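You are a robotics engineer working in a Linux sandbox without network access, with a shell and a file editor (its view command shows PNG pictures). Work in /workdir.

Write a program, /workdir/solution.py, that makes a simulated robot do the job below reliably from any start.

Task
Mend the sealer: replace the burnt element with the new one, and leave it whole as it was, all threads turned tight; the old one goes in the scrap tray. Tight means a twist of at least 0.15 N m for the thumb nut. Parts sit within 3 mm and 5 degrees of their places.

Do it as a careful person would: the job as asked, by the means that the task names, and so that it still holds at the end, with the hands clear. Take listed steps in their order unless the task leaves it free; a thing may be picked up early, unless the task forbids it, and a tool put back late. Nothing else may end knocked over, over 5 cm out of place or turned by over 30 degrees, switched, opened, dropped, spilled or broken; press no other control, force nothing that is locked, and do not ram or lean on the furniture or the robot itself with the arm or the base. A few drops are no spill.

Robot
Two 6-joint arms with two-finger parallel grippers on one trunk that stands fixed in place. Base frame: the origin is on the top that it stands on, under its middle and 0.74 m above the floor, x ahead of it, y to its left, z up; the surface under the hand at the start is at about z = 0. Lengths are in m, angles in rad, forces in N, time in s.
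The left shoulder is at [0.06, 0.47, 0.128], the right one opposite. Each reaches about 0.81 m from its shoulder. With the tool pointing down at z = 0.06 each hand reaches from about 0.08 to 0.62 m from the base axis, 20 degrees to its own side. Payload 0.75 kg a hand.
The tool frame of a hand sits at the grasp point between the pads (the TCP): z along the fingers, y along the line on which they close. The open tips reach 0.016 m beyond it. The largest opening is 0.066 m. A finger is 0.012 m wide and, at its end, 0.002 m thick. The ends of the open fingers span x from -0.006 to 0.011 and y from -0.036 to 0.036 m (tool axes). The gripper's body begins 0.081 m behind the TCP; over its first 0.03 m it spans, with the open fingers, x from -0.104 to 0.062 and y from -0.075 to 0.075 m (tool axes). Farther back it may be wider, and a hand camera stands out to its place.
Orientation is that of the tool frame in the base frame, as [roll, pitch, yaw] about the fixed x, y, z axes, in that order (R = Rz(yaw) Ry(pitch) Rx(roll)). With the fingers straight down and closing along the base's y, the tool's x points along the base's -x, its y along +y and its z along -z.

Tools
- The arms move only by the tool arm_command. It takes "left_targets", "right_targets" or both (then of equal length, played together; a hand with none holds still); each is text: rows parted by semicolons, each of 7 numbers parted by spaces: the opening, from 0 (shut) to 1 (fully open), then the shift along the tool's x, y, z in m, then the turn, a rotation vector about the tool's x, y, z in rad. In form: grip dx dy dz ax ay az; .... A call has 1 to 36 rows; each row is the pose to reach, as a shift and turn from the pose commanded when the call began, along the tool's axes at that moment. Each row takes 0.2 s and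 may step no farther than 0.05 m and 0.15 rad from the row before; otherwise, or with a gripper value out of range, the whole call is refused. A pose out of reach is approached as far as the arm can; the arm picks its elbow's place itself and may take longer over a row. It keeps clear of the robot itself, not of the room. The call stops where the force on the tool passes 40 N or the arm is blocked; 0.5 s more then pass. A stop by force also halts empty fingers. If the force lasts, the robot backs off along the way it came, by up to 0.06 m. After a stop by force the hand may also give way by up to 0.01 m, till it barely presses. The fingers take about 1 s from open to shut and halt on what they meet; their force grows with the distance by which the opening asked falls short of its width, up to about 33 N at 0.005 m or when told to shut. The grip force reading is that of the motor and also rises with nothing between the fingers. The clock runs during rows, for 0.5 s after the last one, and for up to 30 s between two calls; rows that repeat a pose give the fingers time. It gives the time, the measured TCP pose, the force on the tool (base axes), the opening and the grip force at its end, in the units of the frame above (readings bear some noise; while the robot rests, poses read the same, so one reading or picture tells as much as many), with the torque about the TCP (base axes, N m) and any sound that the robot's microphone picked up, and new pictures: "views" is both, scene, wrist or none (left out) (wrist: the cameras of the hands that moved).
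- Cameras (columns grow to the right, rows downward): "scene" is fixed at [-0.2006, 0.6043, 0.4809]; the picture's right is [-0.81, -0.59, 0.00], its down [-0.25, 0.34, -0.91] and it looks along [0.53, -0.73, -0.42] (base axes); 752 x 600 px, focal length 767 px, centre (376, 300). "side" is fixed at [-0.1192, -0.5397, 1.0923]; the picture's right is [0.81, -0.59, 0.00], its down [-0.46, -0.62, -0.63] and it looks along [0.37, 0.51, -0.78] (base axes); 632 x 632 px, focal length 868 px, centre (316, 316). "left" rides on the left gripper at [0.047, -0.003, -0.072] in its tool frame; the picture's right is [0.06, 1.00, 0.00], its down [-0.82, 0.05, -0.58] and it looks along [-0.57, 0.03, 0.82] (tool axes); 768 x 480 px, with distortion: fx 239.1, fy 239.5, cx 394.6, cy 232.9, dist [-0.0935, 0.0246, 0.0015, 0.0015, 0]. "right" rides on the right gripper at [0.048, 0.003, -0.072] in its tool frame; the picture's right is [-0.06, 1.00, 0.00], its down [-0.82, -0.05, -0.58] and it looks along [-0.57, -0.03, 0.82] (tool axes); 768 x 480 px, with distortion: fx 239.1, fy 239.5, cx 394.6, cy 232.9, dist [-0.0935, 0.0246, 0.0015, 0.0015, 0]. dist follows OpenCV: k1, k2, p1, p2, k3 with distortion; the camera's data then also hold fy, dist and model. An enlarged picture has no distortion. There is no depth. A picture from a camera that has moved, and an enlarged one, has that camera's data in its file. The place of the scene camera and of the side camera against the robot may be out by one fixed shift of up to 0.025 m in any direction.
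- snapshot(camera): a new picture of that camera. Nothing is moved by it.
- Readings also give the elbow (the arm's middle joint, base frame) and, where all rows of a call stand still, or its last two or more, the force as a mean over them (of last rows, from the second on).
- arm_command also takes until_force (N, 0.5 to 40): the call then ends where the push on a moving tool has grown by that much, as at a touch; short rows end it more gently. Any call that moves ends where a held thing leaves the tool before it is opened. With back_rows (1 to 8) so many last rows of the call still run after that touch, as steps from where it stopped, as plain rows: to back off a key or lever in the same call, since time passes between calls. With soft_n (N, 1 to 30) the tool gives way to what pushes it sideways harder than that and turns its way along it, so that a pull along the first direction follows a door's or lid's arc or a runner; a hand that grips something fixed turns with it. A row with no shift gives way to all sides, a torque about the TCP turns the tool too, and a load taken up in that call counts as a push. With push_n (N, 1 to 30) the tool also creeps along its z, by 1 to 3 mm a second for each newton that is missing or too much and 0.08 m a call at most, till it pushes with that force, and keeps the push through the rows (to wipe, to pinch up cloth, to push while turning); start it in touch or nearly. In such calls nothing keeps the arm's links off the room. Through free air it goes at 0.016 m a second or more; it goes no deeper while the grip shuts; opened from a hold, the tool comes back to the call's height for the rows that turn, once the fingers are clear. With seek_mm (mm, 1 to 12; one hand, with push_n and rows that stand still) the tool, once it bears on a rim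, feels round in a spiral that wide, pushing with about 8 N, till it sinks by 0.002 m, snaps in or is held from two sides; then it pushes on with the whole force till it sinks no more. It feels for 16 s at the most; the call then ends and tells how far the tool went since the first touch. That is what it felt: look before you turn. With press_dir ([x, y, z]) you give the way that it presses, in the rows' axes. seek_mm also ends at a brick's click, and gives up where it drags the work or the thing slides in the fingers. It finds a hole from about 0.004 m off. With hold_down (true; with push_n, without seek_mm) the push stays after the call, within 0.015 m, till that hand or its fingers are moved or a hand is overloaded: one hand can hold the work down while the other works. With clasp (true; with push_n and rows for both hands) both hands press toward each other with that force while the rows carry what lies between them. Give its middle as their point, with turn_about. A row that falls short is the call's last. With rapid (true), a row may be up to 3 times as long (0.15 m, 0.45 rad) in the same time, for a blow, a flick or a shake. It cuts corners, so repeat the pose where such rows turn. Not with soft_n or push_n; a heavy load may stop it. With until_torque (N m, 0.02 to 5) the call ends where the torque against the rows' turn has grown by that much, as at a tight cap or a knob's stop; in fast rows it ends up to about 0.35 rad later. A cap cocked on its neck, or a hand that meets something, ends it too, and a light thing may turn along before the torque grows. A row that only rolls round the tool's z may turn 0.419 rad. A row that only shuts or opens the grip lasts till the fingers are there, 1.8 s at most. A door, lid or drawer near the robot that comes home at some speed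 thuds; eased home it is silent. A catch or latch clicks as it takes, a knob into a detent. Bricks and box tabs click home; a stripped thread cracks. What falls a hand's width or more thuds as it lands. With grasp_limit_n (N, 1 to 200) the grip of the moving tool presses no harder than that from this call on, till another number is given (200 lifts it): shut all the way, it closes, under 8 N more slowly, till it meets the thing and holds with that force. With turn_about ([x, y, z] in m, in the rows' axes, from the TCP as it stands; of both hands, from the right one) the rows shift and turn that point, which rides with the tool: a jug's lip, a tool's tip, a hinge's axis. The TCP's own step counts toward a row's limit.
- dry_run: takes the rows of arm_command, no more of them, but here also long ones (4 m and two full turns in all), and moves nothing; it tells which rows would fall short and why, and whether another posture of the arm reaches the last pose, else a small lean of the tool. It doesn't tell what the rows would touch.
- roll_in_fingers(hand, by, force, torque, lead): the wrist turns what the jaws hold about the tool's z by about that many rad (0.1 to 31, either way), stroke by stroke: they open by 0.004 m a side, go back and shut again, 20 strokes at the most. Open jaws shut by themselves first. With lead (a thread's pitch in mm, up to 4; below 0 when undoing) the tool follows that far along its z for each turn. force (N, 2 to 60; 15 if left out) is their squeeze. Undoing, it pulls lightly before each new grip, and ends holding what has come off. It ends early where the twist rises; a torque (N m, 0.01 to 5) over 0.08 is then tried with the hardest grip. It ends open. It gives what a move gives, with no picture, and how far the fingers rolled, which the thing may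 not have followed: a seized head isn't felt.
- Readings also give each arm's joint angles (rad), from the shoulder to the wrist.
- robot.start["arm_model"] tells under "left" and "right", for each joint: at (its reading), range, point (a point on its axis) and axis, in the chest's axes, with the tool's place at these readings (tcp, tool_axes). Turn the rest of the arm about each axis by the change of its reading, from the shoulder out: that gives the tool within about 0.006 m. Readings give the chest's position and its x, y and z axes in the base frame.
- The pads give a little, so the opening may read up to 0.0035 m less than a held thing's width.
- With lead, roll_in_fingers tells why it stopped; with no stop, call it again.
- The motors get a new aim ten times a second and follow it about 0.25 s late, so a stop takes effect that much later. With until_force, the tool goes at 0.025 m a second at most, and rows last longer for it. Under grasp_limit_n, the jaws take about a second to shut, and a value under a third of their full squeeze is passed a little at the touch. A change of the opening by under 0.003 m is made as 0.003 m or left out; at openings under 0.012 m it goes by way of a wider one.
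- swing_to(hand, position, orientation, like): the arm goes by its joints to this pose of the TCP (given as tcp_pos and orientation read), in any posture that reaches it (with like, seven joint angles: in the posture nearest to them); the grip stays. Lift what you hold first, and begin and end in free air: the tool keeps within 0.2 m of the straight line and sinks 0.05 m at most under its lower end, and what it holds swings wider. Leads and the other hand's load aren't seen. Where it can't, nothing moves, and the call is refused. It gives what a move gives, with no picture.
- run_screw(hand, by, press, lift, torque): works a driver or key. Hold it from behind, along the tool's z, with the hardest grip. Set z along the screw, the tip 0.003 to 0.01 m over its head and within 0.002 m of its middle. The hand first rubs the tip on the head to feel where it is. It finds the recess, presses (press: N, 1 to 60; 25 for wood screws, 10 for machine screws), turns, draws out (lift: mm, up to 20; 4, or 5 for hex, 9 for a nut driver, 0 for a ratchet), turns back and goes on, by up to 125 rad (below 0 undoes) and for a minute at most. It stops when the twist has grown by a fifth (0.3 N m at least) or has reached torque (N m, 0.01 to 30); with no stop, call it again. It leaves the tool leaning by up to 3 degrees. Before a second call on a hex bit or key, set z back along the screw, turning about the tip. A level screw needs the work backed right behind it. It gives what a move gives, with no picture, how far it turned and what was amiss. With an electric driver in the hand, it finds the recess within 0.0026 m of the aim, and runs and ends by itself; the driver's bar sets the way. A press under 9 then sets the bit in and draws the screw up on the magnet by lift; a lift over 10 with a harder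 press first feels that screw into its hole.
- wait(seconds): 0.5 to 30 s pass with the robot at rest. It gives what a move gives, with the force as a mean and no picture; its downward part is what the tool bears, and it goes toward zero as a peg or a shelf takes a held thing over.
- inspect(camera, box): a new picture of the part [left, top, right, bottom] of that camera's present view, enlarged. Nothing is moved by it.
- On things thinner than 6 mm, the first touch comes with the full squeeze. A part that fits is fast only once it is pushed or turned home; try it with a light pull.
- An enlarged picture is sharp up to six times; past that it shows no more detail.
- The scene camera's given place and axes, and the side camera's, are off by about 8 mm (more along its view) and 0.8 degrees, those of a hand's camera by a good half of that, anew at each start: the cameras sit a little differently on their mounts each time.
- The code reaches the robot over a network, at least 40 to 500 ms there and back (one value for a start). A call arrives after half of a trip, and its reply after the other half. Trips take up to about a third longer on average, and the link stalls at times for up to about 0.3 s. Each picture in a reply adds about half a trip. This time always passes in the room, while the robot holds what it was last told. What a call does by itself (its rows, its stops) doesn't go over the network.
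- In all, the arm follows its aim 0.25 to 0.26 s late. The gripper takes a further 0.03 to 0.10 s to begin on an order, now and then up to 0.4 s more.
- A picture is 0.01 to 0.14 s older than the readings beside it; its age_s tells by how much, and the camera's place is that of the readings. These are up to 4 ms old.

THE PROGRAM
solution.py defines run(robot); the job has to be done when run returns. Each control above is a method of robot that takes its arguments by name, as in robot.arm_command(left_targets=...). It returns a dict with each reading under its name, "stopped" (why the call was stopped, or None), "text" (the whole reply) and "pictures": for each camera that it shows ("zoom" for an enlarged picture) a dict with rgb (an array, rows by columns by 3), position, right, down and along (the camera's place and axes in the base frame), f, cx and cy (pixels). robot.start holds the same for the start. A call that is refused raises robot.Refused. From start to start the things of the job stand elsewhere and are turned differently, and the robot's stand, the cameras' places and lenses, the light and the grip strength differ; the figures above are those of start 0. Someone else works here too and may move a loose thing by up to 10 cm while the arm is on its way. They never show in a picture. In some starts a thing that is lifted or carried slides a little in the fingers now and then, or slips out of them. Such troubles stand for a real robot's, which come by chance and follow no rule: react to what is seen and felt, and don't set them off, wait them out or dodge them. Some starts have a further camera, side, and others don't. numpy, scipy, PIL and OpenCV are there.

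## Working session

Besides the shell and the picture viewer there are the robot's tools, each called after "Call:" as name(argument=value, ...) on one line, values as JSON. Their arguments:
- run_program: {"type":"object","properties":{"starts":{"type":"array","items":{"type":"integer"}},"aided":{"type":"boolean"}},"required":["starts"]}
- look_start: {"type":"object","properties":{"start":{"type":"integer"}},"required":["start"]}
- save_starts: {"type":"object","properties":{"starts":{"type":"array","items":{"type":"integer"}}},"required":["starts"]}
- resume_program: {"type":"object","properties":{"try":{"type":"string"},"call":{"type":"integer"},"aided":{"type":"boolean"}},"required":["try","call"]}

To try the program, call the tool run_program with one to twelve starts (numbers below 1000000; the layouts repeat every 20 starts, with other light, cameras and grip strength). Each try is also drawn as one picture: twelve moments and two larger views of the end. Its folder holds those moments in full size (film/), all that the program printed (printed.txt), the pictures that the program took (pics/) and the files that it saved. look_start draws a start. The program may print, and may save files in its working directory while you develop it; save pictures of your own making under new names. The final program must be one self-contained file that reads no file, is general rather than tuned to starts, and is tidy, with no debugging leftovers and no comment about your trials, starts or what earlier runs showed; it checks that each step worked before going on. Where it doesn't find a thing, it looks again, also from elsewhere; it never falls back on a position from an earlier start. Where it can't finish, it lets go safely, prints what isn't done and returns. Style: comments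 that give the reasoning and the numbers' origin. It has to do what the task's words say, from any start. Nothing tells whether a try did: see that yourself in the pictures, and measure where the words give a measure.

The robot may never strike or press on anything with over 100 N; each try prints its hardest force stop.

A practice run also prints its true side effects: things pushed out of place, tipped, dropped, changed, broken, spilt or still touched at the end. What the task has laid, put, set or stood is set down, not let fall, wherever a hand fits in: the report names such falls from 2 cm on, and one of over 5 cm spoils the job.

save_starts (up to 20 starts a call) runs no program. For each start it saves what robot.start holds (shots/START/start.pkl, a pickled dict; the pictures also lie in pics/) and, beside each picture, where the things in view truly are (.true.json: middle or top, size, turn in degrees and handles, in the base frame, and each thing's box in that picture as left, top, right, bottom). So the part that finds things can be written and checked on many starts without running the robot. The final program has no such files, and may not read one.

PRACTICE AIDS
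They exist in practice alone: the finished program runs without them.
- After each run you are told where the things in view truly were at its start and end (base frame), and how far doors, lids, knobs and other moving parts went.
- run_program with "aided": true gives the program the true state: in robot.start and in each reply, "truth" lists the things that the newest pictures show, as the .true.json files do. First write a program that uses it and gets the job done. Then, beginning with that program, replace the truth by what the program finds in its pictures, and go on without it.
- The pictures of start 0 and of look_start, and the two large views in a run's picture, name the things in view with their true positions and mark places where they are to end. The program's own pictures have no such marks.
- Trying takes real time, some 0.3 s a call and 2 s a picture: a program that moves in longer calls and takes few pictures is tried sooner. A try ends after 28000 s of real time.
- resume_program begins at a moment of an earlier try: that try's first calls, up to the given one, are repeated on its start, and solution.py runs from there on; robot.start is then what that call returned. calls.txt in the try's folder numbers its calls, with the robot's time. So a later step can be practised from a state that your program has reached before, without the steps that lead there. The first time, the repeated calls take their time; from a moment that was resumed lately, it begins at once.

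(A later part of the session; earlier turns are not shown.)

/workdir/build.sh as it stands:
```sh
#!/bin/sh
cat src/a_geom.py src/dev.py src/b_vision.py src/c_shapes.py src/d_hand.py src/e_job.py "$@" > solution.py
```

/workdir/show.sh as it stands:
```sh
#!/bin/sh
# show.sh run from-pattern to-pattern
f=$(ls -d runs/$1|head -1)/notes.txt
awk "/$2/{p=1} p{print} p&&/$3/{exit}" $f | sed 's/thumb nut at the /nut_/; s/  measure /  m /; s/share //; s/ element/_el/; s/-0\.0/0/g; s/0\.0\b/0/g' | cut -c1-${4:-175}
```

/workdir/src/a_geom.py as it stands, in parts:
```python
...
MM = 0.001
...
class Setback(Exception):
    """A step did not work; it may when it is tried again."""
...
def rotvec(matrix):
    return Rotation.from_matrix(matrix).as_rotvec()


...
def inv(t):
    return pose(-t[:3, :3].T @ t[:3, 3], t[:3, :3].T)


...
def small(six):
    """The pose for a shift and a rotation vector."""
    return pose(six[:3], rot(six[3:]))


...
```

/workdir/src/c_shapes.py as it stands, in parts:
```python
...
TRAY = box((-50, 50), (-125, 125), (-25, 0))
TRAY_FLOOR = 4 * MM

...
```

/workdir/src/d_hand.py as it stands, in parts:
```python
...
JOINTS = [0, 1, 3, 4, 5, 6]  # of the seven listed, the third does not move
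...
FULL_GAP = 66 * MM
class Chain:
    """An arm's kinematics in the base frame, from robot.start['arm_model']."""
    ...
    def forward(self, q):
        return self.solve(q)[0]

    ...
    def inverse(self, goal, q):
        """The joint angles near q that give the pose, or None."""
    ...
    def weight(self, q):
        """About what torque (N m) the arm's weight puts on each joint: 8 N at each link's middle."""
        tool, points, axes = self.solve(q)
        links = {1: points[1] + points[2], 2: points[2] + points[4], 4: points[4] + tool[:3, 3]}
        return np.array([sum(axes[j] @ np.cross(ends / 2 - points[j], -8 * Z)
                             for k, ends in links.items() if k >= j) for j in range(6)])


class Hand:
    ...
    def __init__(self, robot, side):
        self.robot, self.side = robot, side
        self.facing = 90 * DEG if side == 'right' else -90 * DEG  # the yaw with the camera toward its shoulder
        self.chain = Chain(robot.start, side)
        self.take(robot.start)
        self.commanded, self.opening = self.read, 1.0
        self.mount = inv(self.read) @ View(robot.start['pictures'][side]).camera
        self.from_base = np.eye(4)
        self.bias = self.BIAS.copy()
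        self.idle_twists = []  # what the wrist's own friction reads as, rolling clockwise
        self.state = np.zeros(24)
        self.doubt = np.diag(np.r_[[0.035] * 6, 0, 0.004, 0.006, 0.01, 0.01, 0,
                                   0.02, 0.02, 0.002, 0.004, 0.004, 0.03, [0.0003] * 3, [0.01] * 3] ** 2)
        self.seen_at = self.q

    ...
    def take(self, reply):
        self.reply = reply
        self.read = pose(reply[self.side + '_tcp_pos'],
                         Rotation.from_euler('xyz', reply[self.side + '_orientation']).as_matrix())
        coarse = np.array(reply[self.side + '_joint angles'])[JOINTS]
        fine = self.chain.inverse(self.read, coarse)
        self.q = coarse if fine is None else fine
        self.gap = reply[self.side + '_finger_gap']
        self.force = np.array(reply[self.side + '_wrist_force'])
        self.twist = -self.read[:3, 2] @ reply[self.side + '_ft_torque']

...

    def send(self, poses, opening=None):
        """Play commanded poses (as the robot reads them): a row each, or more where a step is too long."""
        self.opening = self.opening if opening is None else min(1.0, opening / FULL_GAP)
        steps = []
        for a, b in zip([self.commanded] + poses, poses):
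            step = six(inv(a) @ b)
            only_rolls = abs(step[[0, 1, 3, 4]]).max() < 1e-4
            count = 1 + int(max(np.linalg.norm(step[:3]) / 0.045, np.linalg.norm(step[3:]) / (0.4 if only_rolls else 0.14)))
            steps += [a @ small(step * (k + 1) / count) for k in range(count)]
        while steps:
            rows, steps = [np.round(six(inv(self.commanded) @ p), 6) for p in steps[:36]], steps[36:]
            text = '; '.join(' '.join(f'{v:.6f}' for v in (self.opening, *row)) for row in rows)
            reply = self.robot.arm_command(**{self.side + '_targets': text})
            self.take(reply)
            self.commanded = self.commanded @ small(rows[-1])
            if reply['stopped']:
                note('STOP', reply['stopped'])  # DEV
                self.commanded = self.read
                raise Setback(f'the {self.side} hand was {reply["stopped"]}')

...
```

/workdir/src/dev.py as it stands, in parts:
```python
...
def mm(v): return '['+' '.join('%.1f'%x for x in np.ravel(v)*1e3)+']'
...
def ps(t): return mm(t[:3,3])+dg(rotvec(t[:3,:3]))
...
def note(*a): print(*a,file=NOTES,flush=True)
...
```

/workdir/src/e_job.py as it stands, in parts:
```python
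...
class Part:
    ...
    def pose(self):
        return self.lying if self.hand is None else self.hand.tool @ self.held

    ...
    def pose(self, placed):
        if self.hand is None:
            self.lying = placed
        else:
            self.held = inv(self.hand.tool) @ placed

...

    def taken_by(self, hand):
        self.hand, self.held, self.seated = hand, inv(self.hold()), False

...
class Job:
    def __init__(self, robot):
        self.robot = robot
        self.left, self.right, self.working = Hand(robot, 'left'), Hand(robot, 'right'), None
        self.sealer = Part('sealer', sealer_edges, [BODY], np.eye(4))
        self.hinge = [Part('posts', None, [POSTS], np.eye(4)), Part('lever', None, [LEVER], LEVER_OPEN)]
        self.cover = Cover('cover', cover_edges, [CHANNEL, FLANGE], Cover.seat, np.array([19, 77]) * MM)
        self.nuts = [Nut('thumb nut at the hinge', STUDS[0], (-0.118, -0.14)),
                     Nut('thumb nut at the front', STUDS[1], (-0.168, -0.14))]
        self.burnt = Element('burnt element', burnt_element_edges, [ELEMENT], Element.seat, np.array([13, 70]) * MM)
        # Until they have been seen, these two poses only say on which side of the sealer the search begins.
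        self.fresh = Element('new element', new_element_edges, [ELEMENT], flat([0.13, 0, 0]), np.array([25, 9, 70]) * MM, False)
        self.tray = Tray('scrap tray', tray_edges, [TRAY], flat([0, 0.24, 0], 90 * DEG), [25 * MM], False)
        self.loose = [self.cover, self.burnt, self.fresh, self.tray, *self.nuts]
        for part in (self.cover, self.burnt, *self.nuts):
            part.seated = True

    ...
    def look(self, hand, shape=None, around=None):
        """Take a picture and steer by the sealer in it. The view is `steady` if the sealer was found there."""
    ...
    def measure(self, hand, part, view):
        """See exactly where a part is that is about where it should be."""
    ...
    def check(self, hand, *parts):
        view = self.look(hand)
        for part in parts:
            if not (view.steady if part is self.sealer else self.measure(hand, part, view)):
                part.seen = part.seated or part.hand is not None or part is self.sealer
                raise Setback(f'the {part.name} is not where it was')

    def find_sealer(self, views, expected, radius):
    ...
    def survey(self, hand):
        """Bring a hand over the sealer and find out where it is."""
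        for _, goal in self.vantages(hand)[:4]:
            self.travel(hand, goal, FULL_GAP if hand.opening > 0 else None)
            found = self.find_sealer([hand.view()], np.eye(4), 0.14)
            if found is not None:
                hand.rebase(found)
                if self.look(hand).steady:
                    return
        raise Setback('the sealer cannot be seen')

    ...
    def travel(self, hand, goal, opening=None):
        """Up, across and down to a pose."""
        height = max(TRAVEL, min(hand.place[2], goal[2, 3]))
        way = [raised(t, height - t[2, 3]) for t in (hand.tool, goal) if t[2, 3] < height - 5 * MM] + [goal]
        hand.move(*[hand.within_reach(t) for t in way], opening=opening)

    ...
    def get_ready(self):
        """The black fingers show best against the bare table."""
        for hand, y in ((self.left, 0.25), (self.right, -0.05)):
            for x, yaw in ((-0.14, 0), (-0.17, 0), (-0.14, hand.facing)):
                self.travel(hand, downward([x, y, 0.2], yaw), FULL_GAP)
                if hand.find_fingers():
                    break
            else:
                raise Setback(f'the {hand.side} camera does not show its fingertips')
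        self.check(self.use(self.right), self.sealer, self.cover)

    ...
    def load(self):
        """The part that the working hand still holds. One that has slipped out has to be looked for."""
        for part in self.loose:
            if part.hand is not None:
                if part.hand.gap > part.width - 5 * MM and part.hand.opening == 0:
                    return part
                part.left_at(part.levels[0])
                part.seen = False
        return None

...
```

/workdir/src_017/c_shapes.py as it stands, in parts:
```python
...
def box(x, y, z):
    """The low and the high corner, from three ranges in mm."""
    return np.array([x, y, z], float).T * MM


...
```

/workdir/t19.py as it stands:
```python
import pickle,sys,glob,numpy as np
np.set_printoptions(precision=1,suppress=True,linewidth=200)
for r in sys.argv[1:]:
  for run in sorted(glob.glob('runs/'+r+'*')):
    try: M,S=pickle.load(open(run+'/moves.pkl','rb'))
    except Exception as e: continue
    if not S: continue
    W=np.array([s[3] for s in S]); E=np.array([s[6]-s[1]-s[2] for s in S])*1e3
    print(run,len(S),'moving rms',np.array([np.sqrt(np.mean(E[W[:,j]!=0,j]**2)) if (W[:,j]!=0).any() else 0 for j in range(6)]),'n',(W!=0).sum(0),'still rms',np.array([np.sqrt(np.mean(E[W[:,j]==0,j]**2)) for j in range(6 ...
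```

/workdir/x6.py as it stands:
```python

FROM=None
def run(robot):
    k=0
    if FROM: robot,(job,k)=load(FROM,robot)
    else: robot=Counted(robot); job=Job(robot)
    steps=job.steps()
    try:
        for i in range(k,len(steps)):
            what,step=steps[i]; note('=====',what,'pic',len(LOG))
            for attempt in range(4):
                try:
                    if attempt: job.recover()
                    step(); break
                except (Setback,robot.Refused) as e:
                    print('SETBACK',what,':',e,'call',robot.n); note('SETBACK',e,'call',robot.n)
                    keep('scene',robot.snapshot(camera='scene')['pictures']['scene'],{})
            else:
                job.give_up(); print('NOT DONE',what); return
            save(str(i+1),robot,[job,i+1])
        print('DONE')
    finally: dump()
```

```bash
cd /workdir; ./show.sh 023_start14 "take off the thumb nut at the front" "call 281" 170 | cut -c1-150
```

```text
===== take off the nut_front pic 19
look 19 r 0.82 128 moved [-0.3 -1.6 -2.8] [-33.7 69.7 130.4][-0.1 -0.5] gap 31.2 
  m nut_front 0.94 90 [-34.1 70.9 79.8][0 0 0.1] moved [-0.1 0.9 0.8]  TRUE [-34.0 70] top 79 yaw 0 tilt 0
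  SEALER MOVED 0.72 94
look 20 r 0.87 112 moved [0.4 -0.6 0] [-31.9 71.8 101.5][0.4 1.1] gap 31.2 
  m nut_front 1.00 96 [-33.9 70.3 80][0 0 0.2] moved [0.2 -0.8 0.3]  TRUE [-34.0 70] top 79 yaw 0 tilt 0
  settle 2.3 [0 -6.4 0 6.4 6.6 -11.0] miss [0.5 5.3 -2.4 -0.2 6.1 0.8] -> 1.4
  settle 1.4 [0 -4.2 0 0 0 0] miss [0.4 3.6 -11.5 0.1 -2.2 2.3] -> 1.8
  settle 1.7 [0 0 0 0 8.4 0] miss [0.3 -1.8 -8.6 -2.3 3.3 3.7] -> 2.5
  settle 2.5 [0 9.2 0 0 0 -4.2] miss [-0.3 2.9 -2.8 -4.2 -0.3 -0.3] -> 1.5
  settle 1.5 [0 0 0 4.5 6.2 0] miss [0.3 -1.8 -7.7 -3.2 1.3 1.1] -> 1.7
  settle 1.6 [0 4.1 0 0 5.3 0] miss [0.8 8.9 -14.1 -2.3 4.3 1.8] -> 1.7
  settle 1.6 [0 0 0 0 7.0 0] miss [-0.5 2.0 -13.7 0.4 2.7 0.6] -> 2.2
  settle 2.1 [0 3.8 0 3.7 8.5 0] miss [0.8 9.8 -24.6 -3.2 6.5 2.5] -> 2.9
  settle 2.6 [0 0 0 0 12.9 0] miss [-0.9 -0.4 -7.0 -0.1 -4.5 0.1] -> 3.0
  settle 2.9 [0 -58.5 123.7 0 -93.2 -8.7] miss [0.5 5.9 -8.1 -2.5 -1.0 -1.2] -> 1.5
look 21 r 0.87 105 moved [0.2 0.1 0] [-31.6 72.8 89.9][0.4 0.5] gap 31.2 
  m nut_front 1.00 87 [-33.8 70.7 79.9][0 0 0.1] moved [0 0.5 -0.1]  TRUE [-34.0 70] top 79 yaw 0 tilt 0
  settle 2.6 [0 3.6 0 6.4 12.5 0] miss [-0.5 -1.6 -7.5 2.8 5.7 -0.8] -> 1.6
  settle 1.6 [0 5.8 0 0 0 0] miss [-0.1 6.9 -16.6 0.3 1.9 0.1] -> 2.5
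  settle 2.5 [0 0 0 0 13.9 0] miss [0 -1.4 -2.2 -2.6 -6.7 0.9] -> 2.0
  settle 2.0 [0 4.4 0 0 8.3 0] miss [0 -3.2 -1.3 -2.4 -5.5 0.4] -> 1.8
  settle 1.8 [0 4.0 0 3.7 6.6 0] miss [0.2 0 -1.8 0.3 -1.9 -1.4] -> 0.9
  grasp off by [-1.1 0 -0.5][-0.4 0.7 -0.1]
  gap [24.0]
  m nut_front 0.92 83 [-33.7 70.7 80.7][0 0.2 11.5] moved [0.1 0 1.1]  TRUE [-34.0 70] top 79 yaw 132 tilt 0
  settle 3.9 [0 0 0 6.0 21.2 4.4] miss [-0.2 -1.5 -3.1 -4.1 -4.9 2.1] -> 2.4
  settle 2.4 [0 6.7 0 4.9 6.9 0] miss [0.6 3.9 -10.4 -0.5 4.1 0.7] -> 1.3
  settle 1.2 [0 0 0 0 4.7 0] miss [-0.2 2.6 -17.0 -0.4 1.9 1.7] -> 3.3
  settle 3.1 [0 0 14.4 0 0 -3.4] miss [-0.3 1.8 0.1 0.6 -3.2 2.5] -> 1.0
  nut in tool [-0.3 0 7.2] gap [25.0]
  m nut_front 0.94 90 [-33.7 70.8 81.5][-0.1 0.2 24.6] moved [0.1 0.3 1.1]  TRUE [-34.0 70] top 80 yaw 55 tilt 0
  settle 6.6 [0 0 39.8 0 -14.3 0] miss [1.0 2.1 -4.2 -0.7 -2.9 3.3] -> 1.3
  settle 1.5 [0 0 0 0 7.8 -4.6] miss [-0.9 0.4 -7.4 1.2 1.4 2.6] -> 1.6
  settle 1.6 [0 3.6 0 0 4.8 0] miss [1.0 2.7 -4.2 -0.7 -0.4 1.4] -> 1.1
  nut in tool [-1.5 0.1 8.0] gap [25.0]
  m nut_front 0.94 83 [-33.7 70.5 81.8][-0.1 0.2 37.4] moved [-0.2 -0.5 0.3]  TRUE [-34.0 70] top 81 yaw -82 tilt 0
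  settle 8.4 [0 0 51.3 11.8 -19.6 0] miss [0.1 1.7 -3.8 0.1 -3.2 -1.6] -> 1.4
  settle 1.8 [0 0 0 0 8.8 0] miss [-0.5 1.3 -6.5 1.3 6.4 -0.6] -> 1.2
  settle 1.2 [0 0 0 0 0 3.9] miss [0 -2.9 -0.7 -1.2 0 5.2] -> 1.8
  settle 1.8 [0 5.9 0 0 0 -5.6] miss [0.5 -2.6 -0.8 -0.2 -1.4 -3.2] -> 1.3
  settle 1.3 [0 0 0 0 0 4.1] miss [0.2 -1.5 2.0 -1.0 -4.6 0.6] -> 1.5
  settle 1.5 [0 0 0 0 4.8 0] miss [-0.4 2.0 -2.9 1.9 -3.0 -2.1] -> 1.6
  settle 1.6 [0 0 0 0 5.3 0] miss [0.6 -3.4 -13.3 -0.2 5.2 0] -> 3.9
  settle 3.8 [0 13.5 0 0 4.6 0] miss [0.2 1.4 -4.0 0 2.3 0] -> 1.3
  nut in tool [-1.6 -0.5 8.7] gap [23.5]
  m nut_front 0.98 84 [-33.5 70.7 82.4][0 0.1 32.6] moved [0.2 0.2 0.8]  TRUE [-34.0 70] top 81 yaw 153 tilt 0
  settle 7.7 [0 -48.6 138.1 14.0 -92.7 -7.0] miss [0.3 8.0 -7.8 -0.7 -4.3 -0.2] -> 2.1
  settle 2.1 [0 -3.8 0 0 11.3 0] miss [-0.1 3.2 -10.7 -1.0 4.7 2.1] -> 1.3
  settle 1.3 [0 0 0 0 5.1 0] miss [0.1 0.8 -18.1 -0.2 3.0 0.3] -> 3.9
  settle 3.8 [0 11.2 0 0 12.2 0] miss [0.2 -6.4 -4.4 -0.4 -0.4 -0.3] -> 2.5
  settle 2.5 [0 9.0 0 0 0 0] miss [-0.1 -7.2 1.2 -1.4 -6.4 0.1] -> 2.5
  settle 2.5 [0 6.2 0 0 9.5 0] miss [0.5 -0.7 -4.6 -0.8 3.7 1.2] -> 1.2
  nut in tool [-0.6 0.6 9.5] gap [23.5]
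  m nut_front 0.97 90 [-33.7 70.8 82.9][0 0.1 35.9] moved [-0.3 0.1 0.6]  TRUE [-34.0 70] top 82 yaw 36 tilt 0
  settle 5.7 [0 18.8 0 6.3 14.6 -4.5] miss [0.3 -0.5 -5.7 -1.2 -2.3 -0.7] -> 1.9
  settle 1.9 [0 3.5 0 0 6.8 0] miss [-1.7 -2.2 6.0 0.4 -11.5 -3.3] -> 1.8
  settle 1.8 [0 0 0 4.6 6.8 0] miss [-0.5 -1.8 -13.1 -1.6 4.7 1.2] -> 2.8
  settle 2.7 [0 8.0 0 0 5.9 0] miss [0.3 1.6 -3.1 -0.4 8.5 -0.8] -> 1.7
  settle 1.7 [0 0 0 0 -6.1 4.4] miss [0.1 2.0 -6.4 -0.9 2.1 1.2] -> 1.6
  settle 1.6 [0 0 0 3.3 0 0] miss [0.2 -3.2 -4.5 -3.1 -8.7 -0.9] -> 3.6
  settle 3.5 [0 6.7 0 0 15.1 0] miss [-0.8 -0.2 -11.1 1.6 -0.6 -0.7] -> 2.9
  settle 2.8 [0 0 11.6 0 0 0] miss [0.1 -2.0 -3.1 0.2 -3.5 0.6] -> 2.0
  settle 2.1 [14.1 0 0 -36.0 4.9 12.3] miss [0.3 -1.1 -18.8 -1.5 7.5 1.9] -> 3.9
  settle 3.8 [0 -48.9 116.8 0 -89.2 -8.7] miss [-0.1 5.3 -8.7 0.4 1.4 2.5] -> 1.0
  nut in tool [-1.1 0.1 7.9] gap [25.0]
  m nut_front 1.00 95 [-33.8 70.5 83.0][0.1 0.1 22.3] moved [0 -0.3 0]  TRUE [-34.0 70] top 82 yaw 172 tilt 0
  settle 5.6 [0 11.7 0 0 26.0 0] miss [1.0 2.9 -4.1 0.1 0.6 1.7] -> 1.2
  settle 1.2 [0 0 0 -5.7 0 0] miss [-0.2 -0.2 -5.4 -0.2 -0.2 0.1] -> 1.6
  settle 1.6 [0 0 0 0 8.0 0] miss [-0.2 0.9 -9.0 0 0.3 -1.3] -> 2.2
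  settle 2.1 [0 6.1 0 0 6.9 0] miss [0.3 -1.4 -5.3 1.6 -3.1 0.6] -> 1.9
  settle 1.9 [0 4.3 0 0 7.5 0] miss [0.1 1.4 -12.4 2.0 9.8 -0.4] -> 1.7
  settle 1.7 [0 5.2 0 -3.4 0 0] miss [0.5 3.1 -11.3 1.0 -0.8 0.5] -> 2.3
  settle 2.2 [0 0 0 0 10.7 0] miss [-0.8 1.5 -25.3 2.3 7.4 1.3] -> 4.8
  settle 4.6 [0 14.8 0 0 12.0 0] miss [0.3 4.0 -6.7 -0.2 -2.0 -1.1] -> 1.8
  settle 1.7 [0 0 0 0 7.0 0] miss [-0.4 -1.5 -8.0 0.9 -2.9 0.2] -> 2.6
  settle 2.5 [0 0 10.6 0 0 0] miss [-0.1 0.8 -4.6 0.2 2.5 1.0] -> 1.3
  nut in tool [-1.9 0.2 9.5] gap [23.5]
  m nut_front 1.00 91 [-33.8 73.2 84.0][-0.1 0.1 17.2] moved [-0.2 3.4 1.3]  TRUE [-33.0 70] top 83 yaw 167 tilt 0
  settle 6.4 [0 19.1 0 7.2 20.3 -3.7] miss [0.1 1.5 -9.4 1.6 -0.3 -0.2] -> 2.0
  settle 1.9 [0 0 8.1 0 0 0] miss [-0.1 1.8 -11.0 1.3 -1.5 -0.1] -> 2.4
  settle 2.4 [0 0 0 0 11.2 0] miss [-0.1 -3.8 -14.2 0.1 2.4 0.6] -> 4.4
  settle 4.2 [0 14.7 0 0 7.3 0] miss [-0.1 12.1 -23.3 0.4 9.6 -0.3] -> 2.1
  settle 1.8 [0 0 0 0 6.4 3.8] miss [-0.1 -3.4 -1.8 -0.6 -14.0 -1.6] -> 3.2
  settle 3.2 [0 -71.9 145.3 0 -97.1 -6.8] miss [0 9.6 -17.7 0.6 5.7 3.2] -> 1.5
  settle 1.9 [0 0 0 0 10.4 0] miss [-0.3 -1.7 -6.5 0 -2.2 0.7] -> 2.0
  settle 2.0 [0 5.1 0 0 7.7 -3.3] miss [0.6 -0.4 -11.8 2.4 2.2 0.1] -> 2.6
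  settle 2.5 [0 6.5 0 -6.3 7.5 0] miss [-0.2 -2.6 -9.7 1.3 -7.5 -0.1] -> 3.5
  settle 3.5 [0 7.7 0 0 15.3 0] miss [0.5 0.8 4.6 -1.9 -8.3 0.9] -> 1.2
  nut in tool [-0.4 0.1 6.9] gap [23.8]
  m nut_front 1.00 96 [-33.7 73.0 84.6][0 0.1 22.0] moved [0.1 -0.2 0.7]  TRUE [-34.0 70] top 84 yaw 112 tilt 0
  settle 2.4 [0 0 0 0 13.1 -6.3] miss [-0.7 -1.6 -3.6 1.0 -0.7 -0.2] -> 1.8
  settle 1.8 [0 6.2 0 0 0 0] miss [0.9 -4.5 3.1 0.2 -9.6 1.9] -> 2.0
  settle 2.1 [0 0 0 0 10.7 0] miss [-0.3 -2.4 0.2 0.3 1.2 -1.2] -> 1.4
  settle 1.4 [0 4.9 0 0 0 0] miss [0.6 4.5 -16.7 -2.3 9.3 1.6] -> 1.5
  settle 1.4 [0 4.4 0 0 0 0] miss [1.5 5.7 -20 0 11.7 3.9] -> 2.2
  settle 2.0 [0 4.5 0 -4.6 5.5 0] miss [0.1 8.8 -33.2 -1.1 14.7 -0.9] -> 3.4
  settle 3.1 [0 0 14.3 0 0 0] miss [0 2.3 -22.4 -0.9 7.3 1.8] -> 3.4
  settle 3.3 [0 -61.7 136.9 0 -99.8 -8.9] miss [-0.5 -6.3 9.5 -0.3 -10.4 -1.5] -> 0.8
  nut in tool [-0.3 0.2 8.8] gap [23.5]
  m nut_front 1.00 94 [-33.7 73.1 85.4][0 0.1 13.9] moved [0 0.1 1.0]  TRUE [-33.0 70] top 85 yaw 44 tilt 0
  settle 2.3 [0 0 0 0 12.9 0] miss [0.1 -0.3 0.9 2.0 -5.1 0.7] -> 1.0
  nut in tool [-0.3 0.4 9.2] gap [25.0]
  MISS nut_front 0.46 17 [-27.6 93.4 81.0][-0.2 0.1 1.8] moved [6.1 20.3 -4.4]  TRUE [-28.0 86.0] top 90 yaw 47 tilt 90
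look 32 r 0.75 103 moved [-0.1 -1.7 0.6] [-33.1 74.9 104.0][1.4 1.4] gap 31.0 SEALER AT (0.29, 037, -90, 0)
  m nut_front 0.65 42 [-31.8 88.9 84.2][0 0 21.8] moved [2.0 15.8 -1.4]  TRUE [-28.0 86.0] top 90 yaw 47 tilt 90
  settle 14.4 [0 140.7 -216.4 21.0 114.8 -7.5] miss [0.3 1.4 -21.1 1.6 8.2 -1.8] -> 3.2
  settle 2.9 [0 9.5 0 0 6.9 4.2] miss [0.4 9.1 -27.0 0.6 13.5 5.3] -> 1.8
  settle 1.7 [0 0 8.2 -3.5 0 -3.9] miss [-0.5 5.3 6.0 -1.8 -7.9 -2.4] -> 2.2
  settle 2.2 [0 -7.8 0 0 0 0] miss [0 0 -38.7 -0.2 16.0 0.1] -> 6.1
  settle 5.8 [0 19.5 0 3.8 12.7 3.9] miss [0.9 5.7 -15.7 -1.3 2.9 1.2] -> 1.6
  settle 1.4 [0 0 0 0 7.1 0] miss [-0.7 0.9 -54.1 0.1 23.9 1.1] -> 8.2
  settle 7.7 [0 0 56.3 0 -28.9 0] miss [0.5 13.5 -29.4 -1.8 3.6 1.5] -> 2.6
  settle 3.0 [0 0 0 0 17.4 0] miss [-0.4 -1.8 -42.0 2.9 9.4 -1.0] -> 7.5
  settle 7.0 [0 24.2 0 0 13.1 0] miss [-0.5 50.1 -119.0 3.3 48.6 5.2] -> 5.4
  settle 2.3 [0 8.2 0 0 0 6.4] miss [3.9 -22.6 50.8 1.1 -39.2 -4.2] -> 3.1
  settle 4.2 [0 0 0 -11.8 21.7 0] miss [-0.7 -10.8 4.5 -3.2 -13.6 -0.4] -> 2.8
  settle 2.9 [0 6.1 0 4.7 12.4 0] miss [0.5 4.5 -12.7 2.8 -2.8 1.7] -> 2.0
  nut in tool [-10 -4.1 14.7] gap [11.2]
SETBACK the fingers missed the nut_front call 272
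sealer 0.84 267 [-0.6 -2.7 -1.5][0.2 -0.4 -0.6]
look 34 r 0.84 266 moved [0.7 -0.3 1.2] [-18.5 -37.3 190.7][0.5 1.2] gap 66.0 
  SEALER MOVED 0.75 133
look 35 r 0.86 154 moved [-1.7 -1.8 -1.4] [-36.6 78.8 140.8][0.8 0.8] gap 42.0 
  MISS nut_front 0.43 41 [-30.7 84.7 81.9][0.2 0 21.9] moved [1.1 -4.2 -2.2]  TRUE [-33.0 87.0] top 90 yaw 3 tilt 90
SETBACK the nut_front is not where it was call 281
```

```bash
cd /workdir; cat lab.py | head -30; cat > t20.py <<'E'
from lab import *
import sys
from scipy.optimize import least_squares
for run in sys.argv[1:]:
    M,S=pickle.load(open('runs/'+run+'/moves.pkl','rb'))
    st=pickle.load(open('runs/'+run+'/ck_1.pkl','rb'))[1]
    ch=Chain(st,'right')
    D=[(m[3],m[2],m[4]) for m in M if m[0]=='right' and (abs(m[2])>.9).sum()>=3]
    read=pose(st['right_tcp_pos'],Rotation.from_euler('xyz',st['right_orientation']).as_matrix())
    def res(p,useT=True):
        T=read@small(p[:6]*useT)@inv(read); out=[]
        for c,w,q in D:
            qq=ch.inverse(T@ch.forward(c),q)
            if qq is None: qq=c
            out.append(np.where(abs(w)>.9,q-qq-p[6:12]+w*p[12:18]-p[18:24]*ch.weight(q),0))
        return np.r_[np.ravel(out)*1e3,p[6:]*100,p[:6]*10]
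    for u in (0,1):
        r=least_squares(res,np.zeros(24),args=(u,),loss='soft_l1',f_scale=4,x_scale=1e-3)
        e=res(r.x,u)[:-24].reshape(-1,6)
        print(run,len(D),'rms',np.round(np.sqrt((e**2).sum(0)/(e!=0).sum(0)),1),'T',mm(r.x[:6]),'bias',mm(r.x[6:12]),'fr',mm(r.x[12:18]),'sag',mm(r.x[18:]))
    print('  nominal turn',mm(rotvec(read[:3,:3].T@np.diag([-1,1,-1]))),st['right_tcp_pos'],st['right_orientation'])
E
python t20.py 023_start14 023_start0 023_start1 023_start5
```

```text
import pickle,cv2,numpy as np,glob
exec(open('/workdir/src/a_geom.py').read()); exec(open('/workdir/src/dev.py').read())
for f in ('b_vision','c_shapes','d_hand'): exec(open('/workdir/src/%s.py'%f).read())
from mont import mont
def log(run): return pickle.load(open(glob.glob('/workdir/runs/%03d_*/log.pkl'%run)[0],'rb'))
def viewof(e):
    v=View(e[1]); v.camera=e[2]['camera']; v.close=True; return v
def ortho(v,c,z,half=(12,12),res=20):
    xs=np.arange(-half[0]*res,half[0]*res)/res*MM; ys=np.arange(-half[1]*res,half[1]*res)/res*MM
    g=np.stack(list(np.meshgrid(c[0]+xs,c[1]-ys))+[np.full((len(ys),len(xs)),z)],-1)
    im=np.clip(v.colours(v.pixels(g))*1.5,0,255)[:,:,::-1].astype(np.uint8).copy()
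    for k in range(-half[0],half[0]+1): cv2.line(im,((k+half[0])*res,0),((k+half[0])*res,14 if k%5==0 else 7),(0,255,255)); 
    for k in range(-half[1],half[1]+1): cv2.line(im,(0,(k+half[1])*res),(14 if k%5==0 else 7,(k+half[1])*res),(0,255,255))
    cv2.drawMarker(im,(half[0]*res,half[1]*res),(0,255,0),0,10)
    return im
023_start14 21 rms [ 2.   5.1 11.2  2.5  7.8  3.2] T [0.0 0.0 0.0 0.0 0.0 0.0] bias [1.8 -17.1 14.4 -7.3 1.7 4.2] fr [3.5 19.6 9.5 1.2 2.8 3.8] sag [0.0 4.2 -4.9 -18.1 -2.3 0.0]
023_start14 21 rms [1.4 5.7 8.5 2.2 5.6 3.3] T [0.2 0.2 -5.3 -18.5 -14.6 -2.0] bias [-0.2 -8.4 30.6 -1.6 11.3 4.7] fr [3.8 21.4 11.2 2.1 4.5 4.0] sag [-0.0 4.5 -9.0 -9.9 -12.9 0.0]
  nominal turn [-10.6 -9.0 1.6] [0.3199, -0.1521, 0.2371] [-3.131, -0.009, -3.14]
023_start0 30 rms [2.9 3.8 4.9 3.7 4.2 5.3] T [0.0 0.0 0.0 0.0 0.0 0.0] bias [4.4 -11.4 -8.3 -9.8 -1.9 4.0] fr [0.5 16.7 6.6 1.9 4.8 2.6] sag [0.0 2.8 3.2 -12.3 -16.3 0.0]
023_start0 30 rms [2.  3.5 4.5 2.3 3.6 4.4] T [2.0 -1.4 -8.4 -23.0 -13.0 1.1] bias [-0.1 1.6 4.6 -4.6 4.9 -2.4] fr [1.9 17.3 6.5 2.5 4.9 3.1] sag [-0.0 3.8 -0.7 -2.0 -2.6 0.0]
  nominal turn [-12.6 -16.0 5.7] [0.3265, -0.132, 0.2371] [-3.129, -0.016, -3.136]
023_start1 31 rms [2.  4.1 4.2 2.7 4.7 3.3] T [0.0 0.0 0.0 0.0 0.0 0.0] bias [-0.0 -11.2 4.3 -6.8 1.7 0.2] fr [2.0 17.6 7.2 0.9 3.2 3.0] sag [-0.0 3.4 -1.3 -5.0 0.1 0.0]
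023_start1 31 rms [2.  4.  3.8 2.3 4.6 3.2] T [-0.5 0.4 -2.4 -5.8 -5.4 -0.4] bias [0.0 -9.4 5.2 -3.8 2.1 -0.0] fr [1.9 17.7 7.1 0.5 3.3 2.9] sag [-0.0 3.5 -0.3 -4.5 14.5 0.0]
  nominal turn [-6.6 -5.0 1.6] [0.3067, -0.1782, 0.2386] [-3.135, -0.005, -3.14]
023_start5 30 rms [3.9 3.9 5.4 2.8 4.2 3.9] T [0.0 0.0 0.0 0.0 0.0 0.0] bias [0.9 -13.6 -1.1 -6.8 1.6 2.7] fr [0.6 19.0 7.9 0.6 3.9 1.7] sag [0.0 3.2 0.8 2.7 31.3 0.0]
023_start5 30 rms [3.1 3.6 5.3 0.9 4.2 3.6] T [1.1 -2.2 -6.5 -17.8 -11.4 -6.3] bias [0.1 3.1 -3.5 -2.7 6.8 6.9] fr [1.4 19.6 7.4 0.9 3.9 2.4] sag [-0.0 3.5 0.8 2.1 34.7 0.0]
  nominal turn [-6.6 -5.0 1.6] [0.3122, -0.1686, 0.2825] [-3.135, -0.005, -3.14]
```

```bash
cd /workdir; python - <<'E'
def sub(p,a,b):
    s=open(p).read(); assert s.count(a)==1,(p,a,s.count(a)); open(p,'w').write(s.replace(a,b))
sub('src/d_hand.py','''    def send(self, poses, opening=None):
''','''    def anchor(self):
        """Rows count from the commanded pose, which no reading tells: at the start and after a stop it lies
        millimetres off the arm's. A swing to the pose that is read, in free air, makes it known."""
        if not self.anchored:
            self.commanded = self.read
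            self.take(self.robot.swing_to(
                hand=self.side, position=self.read[:3, 3].tolist(), like=self.angles,
                orientation=Rotation.from_matrix(self.read[:3, :3]).as_euler('xyz').tolist()))
            note('anchor', ps(inv(self.commanded) @ self.read), self.reply['text'][:200].replace('\\n', '|'))  # DEV
            self.anchored = True

    def send(self, poses, opening=None):
''')
sub('src/d_hand.py',"self.commanded, self.opening = self.read, 1.0","self.commanded, self.anchored, self.opening = self.read, False, 1.0")
sub('src/d_hand.py',"""                self.commanded = self.read
                raise""","""                self.commanded, self.anchored = self.read, False
                raise""")
sub('src/d_hand.py',"""        coarse = np.array(reply[self.side + '_joint angles'])[JOINTS]
""","""        self.angles = list(reply[self.side + '_joint angles'])
        coarse = np.array(self.angles)[JOINTS]
""")
sub('src/e_job.py',"""            self.travel(hand, goal, FULL_GAP if hand.opening > 0 else None)
            found =""","""            self.travel(hand, goal, FULL_GAP if hand.opening > 0 else None)
            hand.anchor()
            found =""")
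sub('src/e_job.py',"""        for hand, y in ((self.left, 0.25), (self.right, -0.05)):
""","""        for hand, y in ((self.left, 0.25), (self.right, -0.05)):
            hand.anchor()
""")
sub('src/c_shapes.py',"TRAY_FLOOR = 4 * MM","""TRAY_WALLS = [box(x, y, (-25, 0)) for x, y in (((-50, -47), (-125, 125)), ((47, 50), (-125, 125)),
                                               ((-50, 50), (-125, -122)), ((-50, 50), (122, 125)))]
TRAY_FLOOR = 4 * MM""")
sub('src/e_job.py',"tray_edges, [TRAY], flat","tray_edges, TRAY_WALLS, flat")
sub('src/e_job.py','''        view = self.look(hand)
        for part in parts:
            if not (view.steady if part is self.sealer else self.measure(hand, part, view)):
                part.seen = part.seated or part.hand is not None or part is self.sealer
                raise Setback(f'the {part.name} is not where it was')
''','''        """Look, and see that the parts are about where they were. A held part that the lamp's glare hides
        is taken to sit as before, as long as the fingers stand at its width."""
        view = self.look(hand)
        for part in parts:
            if not (view.steady if part is self.sealer else self.measure(hand, part, view) or part.gripped()):
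                part.seen = part.seated or part is self.sealer
                raise Setback(f'the {part.name} is not where it was')
''')
sub('src/e_job.py','''    def taken_by(self, hand):
''','''    def gripped(self):
        return self.hand is not None and self.hand.opening == 0 and abs(self.hand.gap - self.width) < 4 * MM

    def taken_by(self, hand):
''')
sub('src/e_job.py',"if part.hand.gap > part.width - 5 * MM and part.hand.opening == 0:","if part.gripped():")
sub('x6.py',"range(4)","range(5)")
E
sh build.sh x6.py
```

```text
(no output)
```

Call:
run_program(starts=[14,0], aided=true)

```text
start 14: the program ran to its end; ended at 495 s after 274 calls; force stops 0; side effects: none; picture: runs/024_start14/film.png
truly, at the start (base frame, m): new element middle [0.387, -0.095, 0.021], turned -96.0 degrees; element cover middle [0.278, -0.015, 0.067], turned -90.0 degrees; thumb nut middle [0.263, 0.055, 0.07], turned -90.0 degrees; thumb nut middle [0.263, -0.085, 0.07], turned -90.0 degrees; burnt element middle [0.297, -0.015, 0.069], turned -90.0 degrees; scrap top [0.327, 0.225, 0.004], turned -90.0 degrees; spare sealer arm middle [0.297, -0.297, 0.252], turned to 123.9 degrees (shut 0.0, open 125.0); spare sealer middle [0.291, -0.04, 0.056], turned -90.0 degrees; element rest middle [0.387, -0.095, 0.008], turned -96.0 degrees; scrap tray middle [0.327, 0.225, 0.013], turned -90.0 degrees; leaflet middle [0.602, -0.028, 0.133], turned -99.0 degrees; bottle cap middle [0.237, 0.455, 0.011], turned 90.0 degrees
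truly, at the end (base frame, m): new element middle [0.387, -0.095, 0.021], turned -96.0 degrees; element cover middle [0.274, -0.018, 0.067], turned -89.0 degrees; thumb nut middle [0.268, 0.053, 0.073], turned 98.0 degrees; thumb nut middle [0.179, -0.156, 0.009], turned -114.0 degrees; burnt element middle [0.292, -0.016, 0.069], turned -88.0 degrees; scrap top [0.327, 0.225, 0.004], turned -90.0 degrees; spare sealer arm middle [0.3, -0.301, 0.25], turned to 124.9 degrees (shut 0.0, open 125.0); spare sealer middle [0.287, -0.041, 0.056], turned -88.0 degrees; bottle cap middle [0.237, 0.455, 0.011], turned 90.0 degrees; scrap tray middle [0.327, 0.225, 0.013], turned -90.0 degrees; refill bottle middle [0.327, 0.515, 0.07], turned -168.0 degrees; bottle cap middle [0.237, 0.515, 0.011], turned 90.0 degrees; element rest middle [0.387, -0.095, 0.008], turned -96.0 degrees; refill bottle middle [0.412, 0.515, 0.07], turned -121.0 degrees; bottle cap middle [0.237, 0.575, 0.011], turned 90.0 degrees; refill bottle middle [0.327, 0.6, 0.07], turned 98.0 degrees
truly, parts that move: spare sealer arm turns from 0 (shut) to 125 (open) degrees: 123.9 at the start, 123.9 to 124.9 on the way, 124.9 at the end
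SETBACK take off the thumb nut at the front : the thumb nut at the front is not where it was call 239
SETBACK take off the thumb nut at the front : the thumb nut at the front is not where it was call 247
SETBACK take off the thumb nut at the front : the thumb nut at the front is not where it was call 254
SETBACK take off the thumb nut at the front : the thumb nut at the front is not where it was call 261
SETBACK take off the thumb nut at the front : the thumb nut at the front is not where it was call 268
NOT DONE take off the thumb nut at the front

start 0: the program ran to its end; ended at 1534 s after 935 calls; force stops 0; side effects: none; picture: runs/024_start0/film.png
truly, at the start (base frame, m): new element middle [0.432, 0.025, 0.021], turned -100.0 degrees; element cover middle [0.278, -0.015, 0.067], turned -90.0 degrees; thumb nut middle [0.263, 0.055, 0.07], turned -90.0 degrees; thumb nut middle [0.263, -0.085, 0.07], turned -90.0 degrees; burnt element middle [0.297, -0.015, 0.069], turned -90.0 degrees; scrap top [0.327, 0.225, 0.004], turned -90.0 degrees; spare sealer arm middle [0.297, -0.3, 0.25], turned to 125.0 degrees (shut 0.0, open 125.0); spare sealer middle [0.291, -0.04, 0.056], turned -90.0 degrees; scrap tray middle [0.327, 0.225, 0.013], turned -90.0 degrees; element rest middle [0.432, 0.025, 0.008], turned -100.0 degrees; leaflet middle [0.591, -0.052, 0.133], turned -91.0 degrees; bottle cap middle [0.237, 0.455, 0.011], turned 90.0 degrees; refill bottle middle [0.327, 0.515, 0.07], turned -168.0 degrees; refill bottle middle [0.412, 0.515, 0.07], turned -121.0 degrees; bottle cap middle [0.237, 0.515, 0.011], turned 90.0 degrees; refill bottle middle [0.327, 0.6, 0.07], turned 98.0 degrees
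truly, at the end (base frame, m): new element middle [0.291, -0.017, 0.069], turned -88.0 degrees; element cover middle [0.273, -0.018, 0.067], turned -89.0 degrees; thumb nut middle [0.256, 0.052, 0.07], turned -105.0 degrees; thumb nut middle [0.26, -0.088, 0.07], turned 127.0 degrees; burnt element middle [0.326, 0.234, 0.009], turned -2.0 degrees; scrap top [0.326, 0.231, 0.004], turned -92.0 degrees; spare sealer arm middle [0.3, -0.302, 0.25], turned to 125.0 degrees (shut 0.0, open 125.0); spare sealer middle [0.286, -0.042, 0.056], turned -88.0 degrees; bottle cap middle [0.237, 0.455, 0.011], turned 90.0 degrees; scrap tray middle [0.326, 0.231, 0.013], turned -92.0 degrees; bottle cap middle [0.237, 0.515, 0.011], turned 90.0 degrees; refill bottle middle [0.327, 0.515, 0.07], turned -168.0 degrees; bottle cap middle [0.237, 0.575, 0.011], turned 90.0 degrees; refill bottle middle [0.412, 0.515, 0.07], turned -121.0 degrees; refill bottle middle [0.327, 0.6, 0.07], turned 98.0 degrees; element rest middle [0.432, 0.025, 0.008], turned -100.0 degrees
truly, parts that move: spare sealer arm turns from 0 (shut) to 125 (open) degrees: 125 at the start, 125 to 125 on the way, 125 at the end
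SETBACK take off the thumb nut at the front : the right hand was stopped in row 8 (right hand): the held thing left the tool; the commanded pose is now the measured one call 247
DONE
```

```bash
cd /workdir; grep anchor runs/024_*/notes.txt | cut -c1-260; python t20.py 024_start14 024_start0; python t19.py 024; ./show.sh 024_start14 "take off the thumb nut at the front" "call 239" 130 | tail -42
```

```text
runs/024_start0/notes.txt:anchor [-0.1 -0.0 1.0][-0.1 0.1 0.0] time: 1.9|left_tcp_pos: [0.3556, 0.2216, 0.2368]|left_orientation: [3.131, -0.01, 3.14]|left_wrist_force: [0.1, -0.9, 3.6]|left_ft_torque: [0.03, -0.03, 0.01]|left_finger_gap: 0.0661|left_grip_forc
runs/024_start0/notes.txt:anchor [-0.0 0.7 1.7][0.1 0.2 0.1] time: 5.6|left_tcp_pos: [0.166, 0.2604, 0.199]|left_orientation: [-3.133, -0.004, 3.131]|left_wrist_force: [3.7, -6.0, 4.3]|left_ft_torque: [0.21, 0.06, -0.02]|left_finger_gap: 0.0661|left_grip_force
runs/024_start0/notes.txt:anchor [0.2 -1.3 4.9][0.6 0.4 0.1] time: 451.9|left_tcp_pos: [0.2052, 0.3293, 0.2252]|left_orientation: [-3.121, 0.014, 3.135]|left_wrist_force: [0.6, -1.0, -0.3]|left_ft_torque: [-0.01, -0.01, -0.01]|left_finger_gap: 0.0661|left_grip
runs/024_start14/notes.txt:anchor [-0.4 -0.9 1.6][-0.1 0.2 0.0] time: 1.9|left_tcp_pos: [0.3351, 0.115, 0.2686]|left_orientation: [3.131, -0.012, 3.14]|left_wrist_force: [-0.9, 0.5, 2.0]|left_ft_torque: [-0.05, 0.05, -0.01]|left_finger_gap: 0.066|left_grip_for
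runs/024_start14/notes.txt:anchor [0.2 0.0 0.9][0.0 0.0 0.0] time: 6.0|left_tcp_pos: [0.1761, 0.2417, 0.2003]|left_orientation: [-3.14, -0.004, -3.131]|left_wrist_force: [4.3, -6.3, 3.8]|left_ft_torque: [0.25, 0.15, -0.04]|left_finger_gap: 0.066|left_grip_forc
024_start14 23 rms [2.  4.3 5.6 1.9 4.5 3. ] T [0.0 0.0 0.0 0.0 0.0 0.0] bias [-1.0 -0.4 18.9 1.1 -1.8 -0.5] fr [2.7 19.8 8.5 1.3 1.9 4.4] sag [-0.0 3.7 -3.8 7.4 8.6 0.0]
024_start14 23 rms [2.3 4.1 5.  1.9 3.9 2.8] T [-0.4 -1.3 -6.6 -21.2 -13.4 -2.4] bias [0.1 10.6 31.0 2.4 7.1 3.8] fr [3.4 20.2 8.9 2.8 2.5 4.4] sag [0.0 4.6 -7.7 -3.1 7.4 0.0]
  nominal turn [-10.6 -9.0 1.6] [0.3199, -0.1521, 0.2371] [-3.131, -0.009, -3.14]
024_start0 67 rms [2.2 4.9 5.2 2.3 4.  3.6] T [0.0 0.0 0.0 0.0 0.0 0.0] bias [0.1 1.4 3.0 0.5 0.6 -0.4] fr [1.5 16.6 8.6 2.4 5.4 3.3] sag [-0.0 3.1 1.4 27.4 -50.3 0.0]
024_start0 67 rms [2.2 4.8 5.3 2.3 4.  3.6] T [0.2 0.1 0.9 0.4 0.7 0.1] bias [-0.2 -1.3 7.1 0.0 2.6 -0.6] fr [1.5 16.7 8.5 2.4 5.3 3.3] sag [-0.0 3.4 -0.3 28.6 -49.7 0.0]
  nominal turn [-12.6 -16.0 5.7] [0.3265, -0.132, 0.2371] [-3.129, -0.016, -3.136]
runs/024_start0 429 moving rms [2.4 4.3 8.2 3.4 4.7 3. ] n [  4 168   9  93 211 296] still rms [0.6 1.1 4.8 1.6 2.7 1.9]
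runs/024_start14 90 moving rms [4.4 5.5 1.6 3.2 4.4 4.1] n [ 3 33  1 39 30 52] still rms [0.9 0.9 2.6 2.2 3.1 1.9]
  m nut_front 0.92 88 [-34.9 69.3 81.1][-0.1 0 4.3] moved [-1.2 -0.4 0.8]  TRUE [-33.4 69.5] top 80 yaw 63 tilt 0
  settle 1.9 [0 0 0 5.2 -9.7 0] miss [0.3 0.7 4.8 -0.7 -2.4 2.7] -> 1.1
  settle 1.1 [0 -3.8 0 0 0 0] miss [-0.2 3.6 2.5 -1.0 -2.7 0.5] -> 1.4
  settle 1.4 [0 -5.0 0 0 0 0] miss [-0.3 0.5 3.6 -1.3 -2.1 -2.4] -> 1.1
  nut in tool [0.9 0.2 6.4] gap [23.2]
  m nut_front 0.95 91 [-35.5 69.1 81.8][-0.1 0 -8.6] moved [-0.9 -0.2 0.8]  TRUE [-33.4 69.5] top 81 yaw 20 tilt 0
  settle 2.6 [0 5.5 0 0 -13.4 -8.2] miss [0.5 -6.1 5.5 -1.7 0 2.4] -> 1.2
  settle 1.2 [0 0 0 0 -4.8 0] miss [-0.4 0.2 4.3 0.5 -0.9 1.9] -> 0.8
  nut in tool [1.1 0.1 8.0] gap [23.2]
  m nut_front 0.94 90 [-36.9 68.6 82.5][0 0 -24.3] moved [-1.8 -0.7 0.8]  TRUE [-34.3 70.5] top 82 yaw -25 tilt 0
  settle 2.4 [0 4.5 0 0 -13.1 0] miss [0.2 4.1 -4.4 0 8.9 -0.4] -> 1.0
  nut in tool [1.3 0.1 6.8] gap [24.0]
  m nut_front 1.00 96 [-38.5 68.0 83.3][-0.1 0 -38.3] moved [-2.0 -0.6 0.9]  TRUE [-33.7 70] top 83 yaw -70 tilt 0
  settle 1.1 [0 0 0 0 -4.8 -13.8] miss [-0.6 -0.4 -0.7 0.8 -5.0 -3.9] -> 1.2
  settle 1.2 [0 0 0 0 5.9 0] miss [-1.4 -1.6 -1.6 1.5 3.2 -2.5] -> 1.2
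  settle 1.2 [0 0 0 0 0 5.0] miss [0.1 1.8 -2.8 -2.0 4.0 -1.3] -> 1.3
  settle 1.3 [0 0 0 3.3 0 0] miss [-1.0 -1.1 2.0 -0.9 3.1 -0.9] -> 1.8
  settle 1.8 [0 0 0 3.6 -7.3 0] miss [0.7 1.5 0.5 -0.5 -2.8 3.4] -> 0.9
  nut in tool [0.4 0.1 7.4] gap [24.0]
  m nut_front 1.00 96 [-38.7 68.3 83.9][0.1 0 -25.0] moved [-0.2 0.4 0.7]  TRUE [-33.7 70] top 84 yaw 243 tilt 0
  settle 1.9 [0 5.7 0 0 0 -10.9] miss [0.4 -4.8 6.5 0.1 -5.7 -1.7] -> 1.1
  settle 1.1 [0 0 0 0 0 1.6] miss [-0.6 0.7 6.1 0.3 -0.3 3.7] -> 1.7
  settle 1.7 [0 0 0 0 -5.6 -5.3] miss [0.3 -2.0 3.9 -0.7 -4.7 -2.8] -> 1.4
  settle 1.4 [0 0 0 3.3 0 0] miss [-0.6 1.0 -3.2 6.4 8.9 -0.9] -> 1.6
  settle 1.6 [0 0 0 -4.9 -4.6 0] miss [-0.3 -1.4 -1.7 -1.9 6.5 -2.6] -> 1.4
  settle 1.4 [0 0 0 0 -4.5 6.3] miss [0.2 0.7 -8.7 -0.1 10.7 6.0] -> 1.6
  settle 1.6 [0 4.1 0 0 0 -5.0] miss [-0.5 3.4 -5.8 -2.1 0.6 -7.5] -> 1.5
  settle 1.5 [0 0 0 5.6 0 7.2] miss [-0.5 0.1 0.6 -1.0 -4.1 1.5] -> 1.5
  nut in tool [-0.6 0 6.8] gap [23.8]
  m nut_front 1.00 95 [-38.7 68.0 85.4][0 0.1 -38.6] moved [0 -0.3 1.7]  TRUE [-33.7 70] top 85 yaw 199 tilt 0
  settle 2.1 [18.5 0 0 -45.9 0 0] miss [-4.0 0.2 -2.0 2.6 2.1 -0.7] -> 1.8
  settle 1.8 [0 0 0 8.3 4.5 -3.6] miss [-0.7 -0.5 -0.2 2.9 -2.5 -3.6] -> 1.1
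  nut in tool [-0.5 -0.2 10.2] gap [23.8]
  m nut_front 0.99 95 [-38.6 68.4 85.3][0 0 -26.6] moved [0.2 0.4 -0.1]  TRUE [-33.7 70] top 85 yaw 152 tilt 0
  settle 2.0 [0 6.6 0 5.7 0 0] miss [0.4 5.5 -2.5 -0.2 3.7 0.6] -> 1.4
  settle 1.4 [0 -3.9 0 0 -5.5 0] miss [-1.6 3.6 -5.9 -1.0 11.5 0.1] -> 1.3
  settle 1.3 [0 0 0 4.6 -6.0 0] miss [-0.2 -1.3 2.2 -2.2 -1.7 0.9] -> 0.5
  nut in tool [-0.4 -0.3 8.0] gap [23.2]
  MISS nut_front 0.30 23 [-26.7 65.1 72.1][0.5 0.4 -36.5] moved [11.9 -3.3 -13.3]  TRUE [-21.7 69.6] top 90 yaw 186 tilt 90
look 31 r 0.74 99 moved [3.0 0.5 2.1] [-34.5 69.3 102.5][0.6 1.0] gap 31.2 SEALER AT (0.287, 041, -88.0, 0)
  MISS nut_front 0.53 50 [-26.0 70.1 85.1][0 0 -27.5] moved [12.6 1.7 -0.3]  TRUE [-21.7 69.6] top 90 yaw 186 tilt 90
SETBACK the nut_front is not where it was call 239
```

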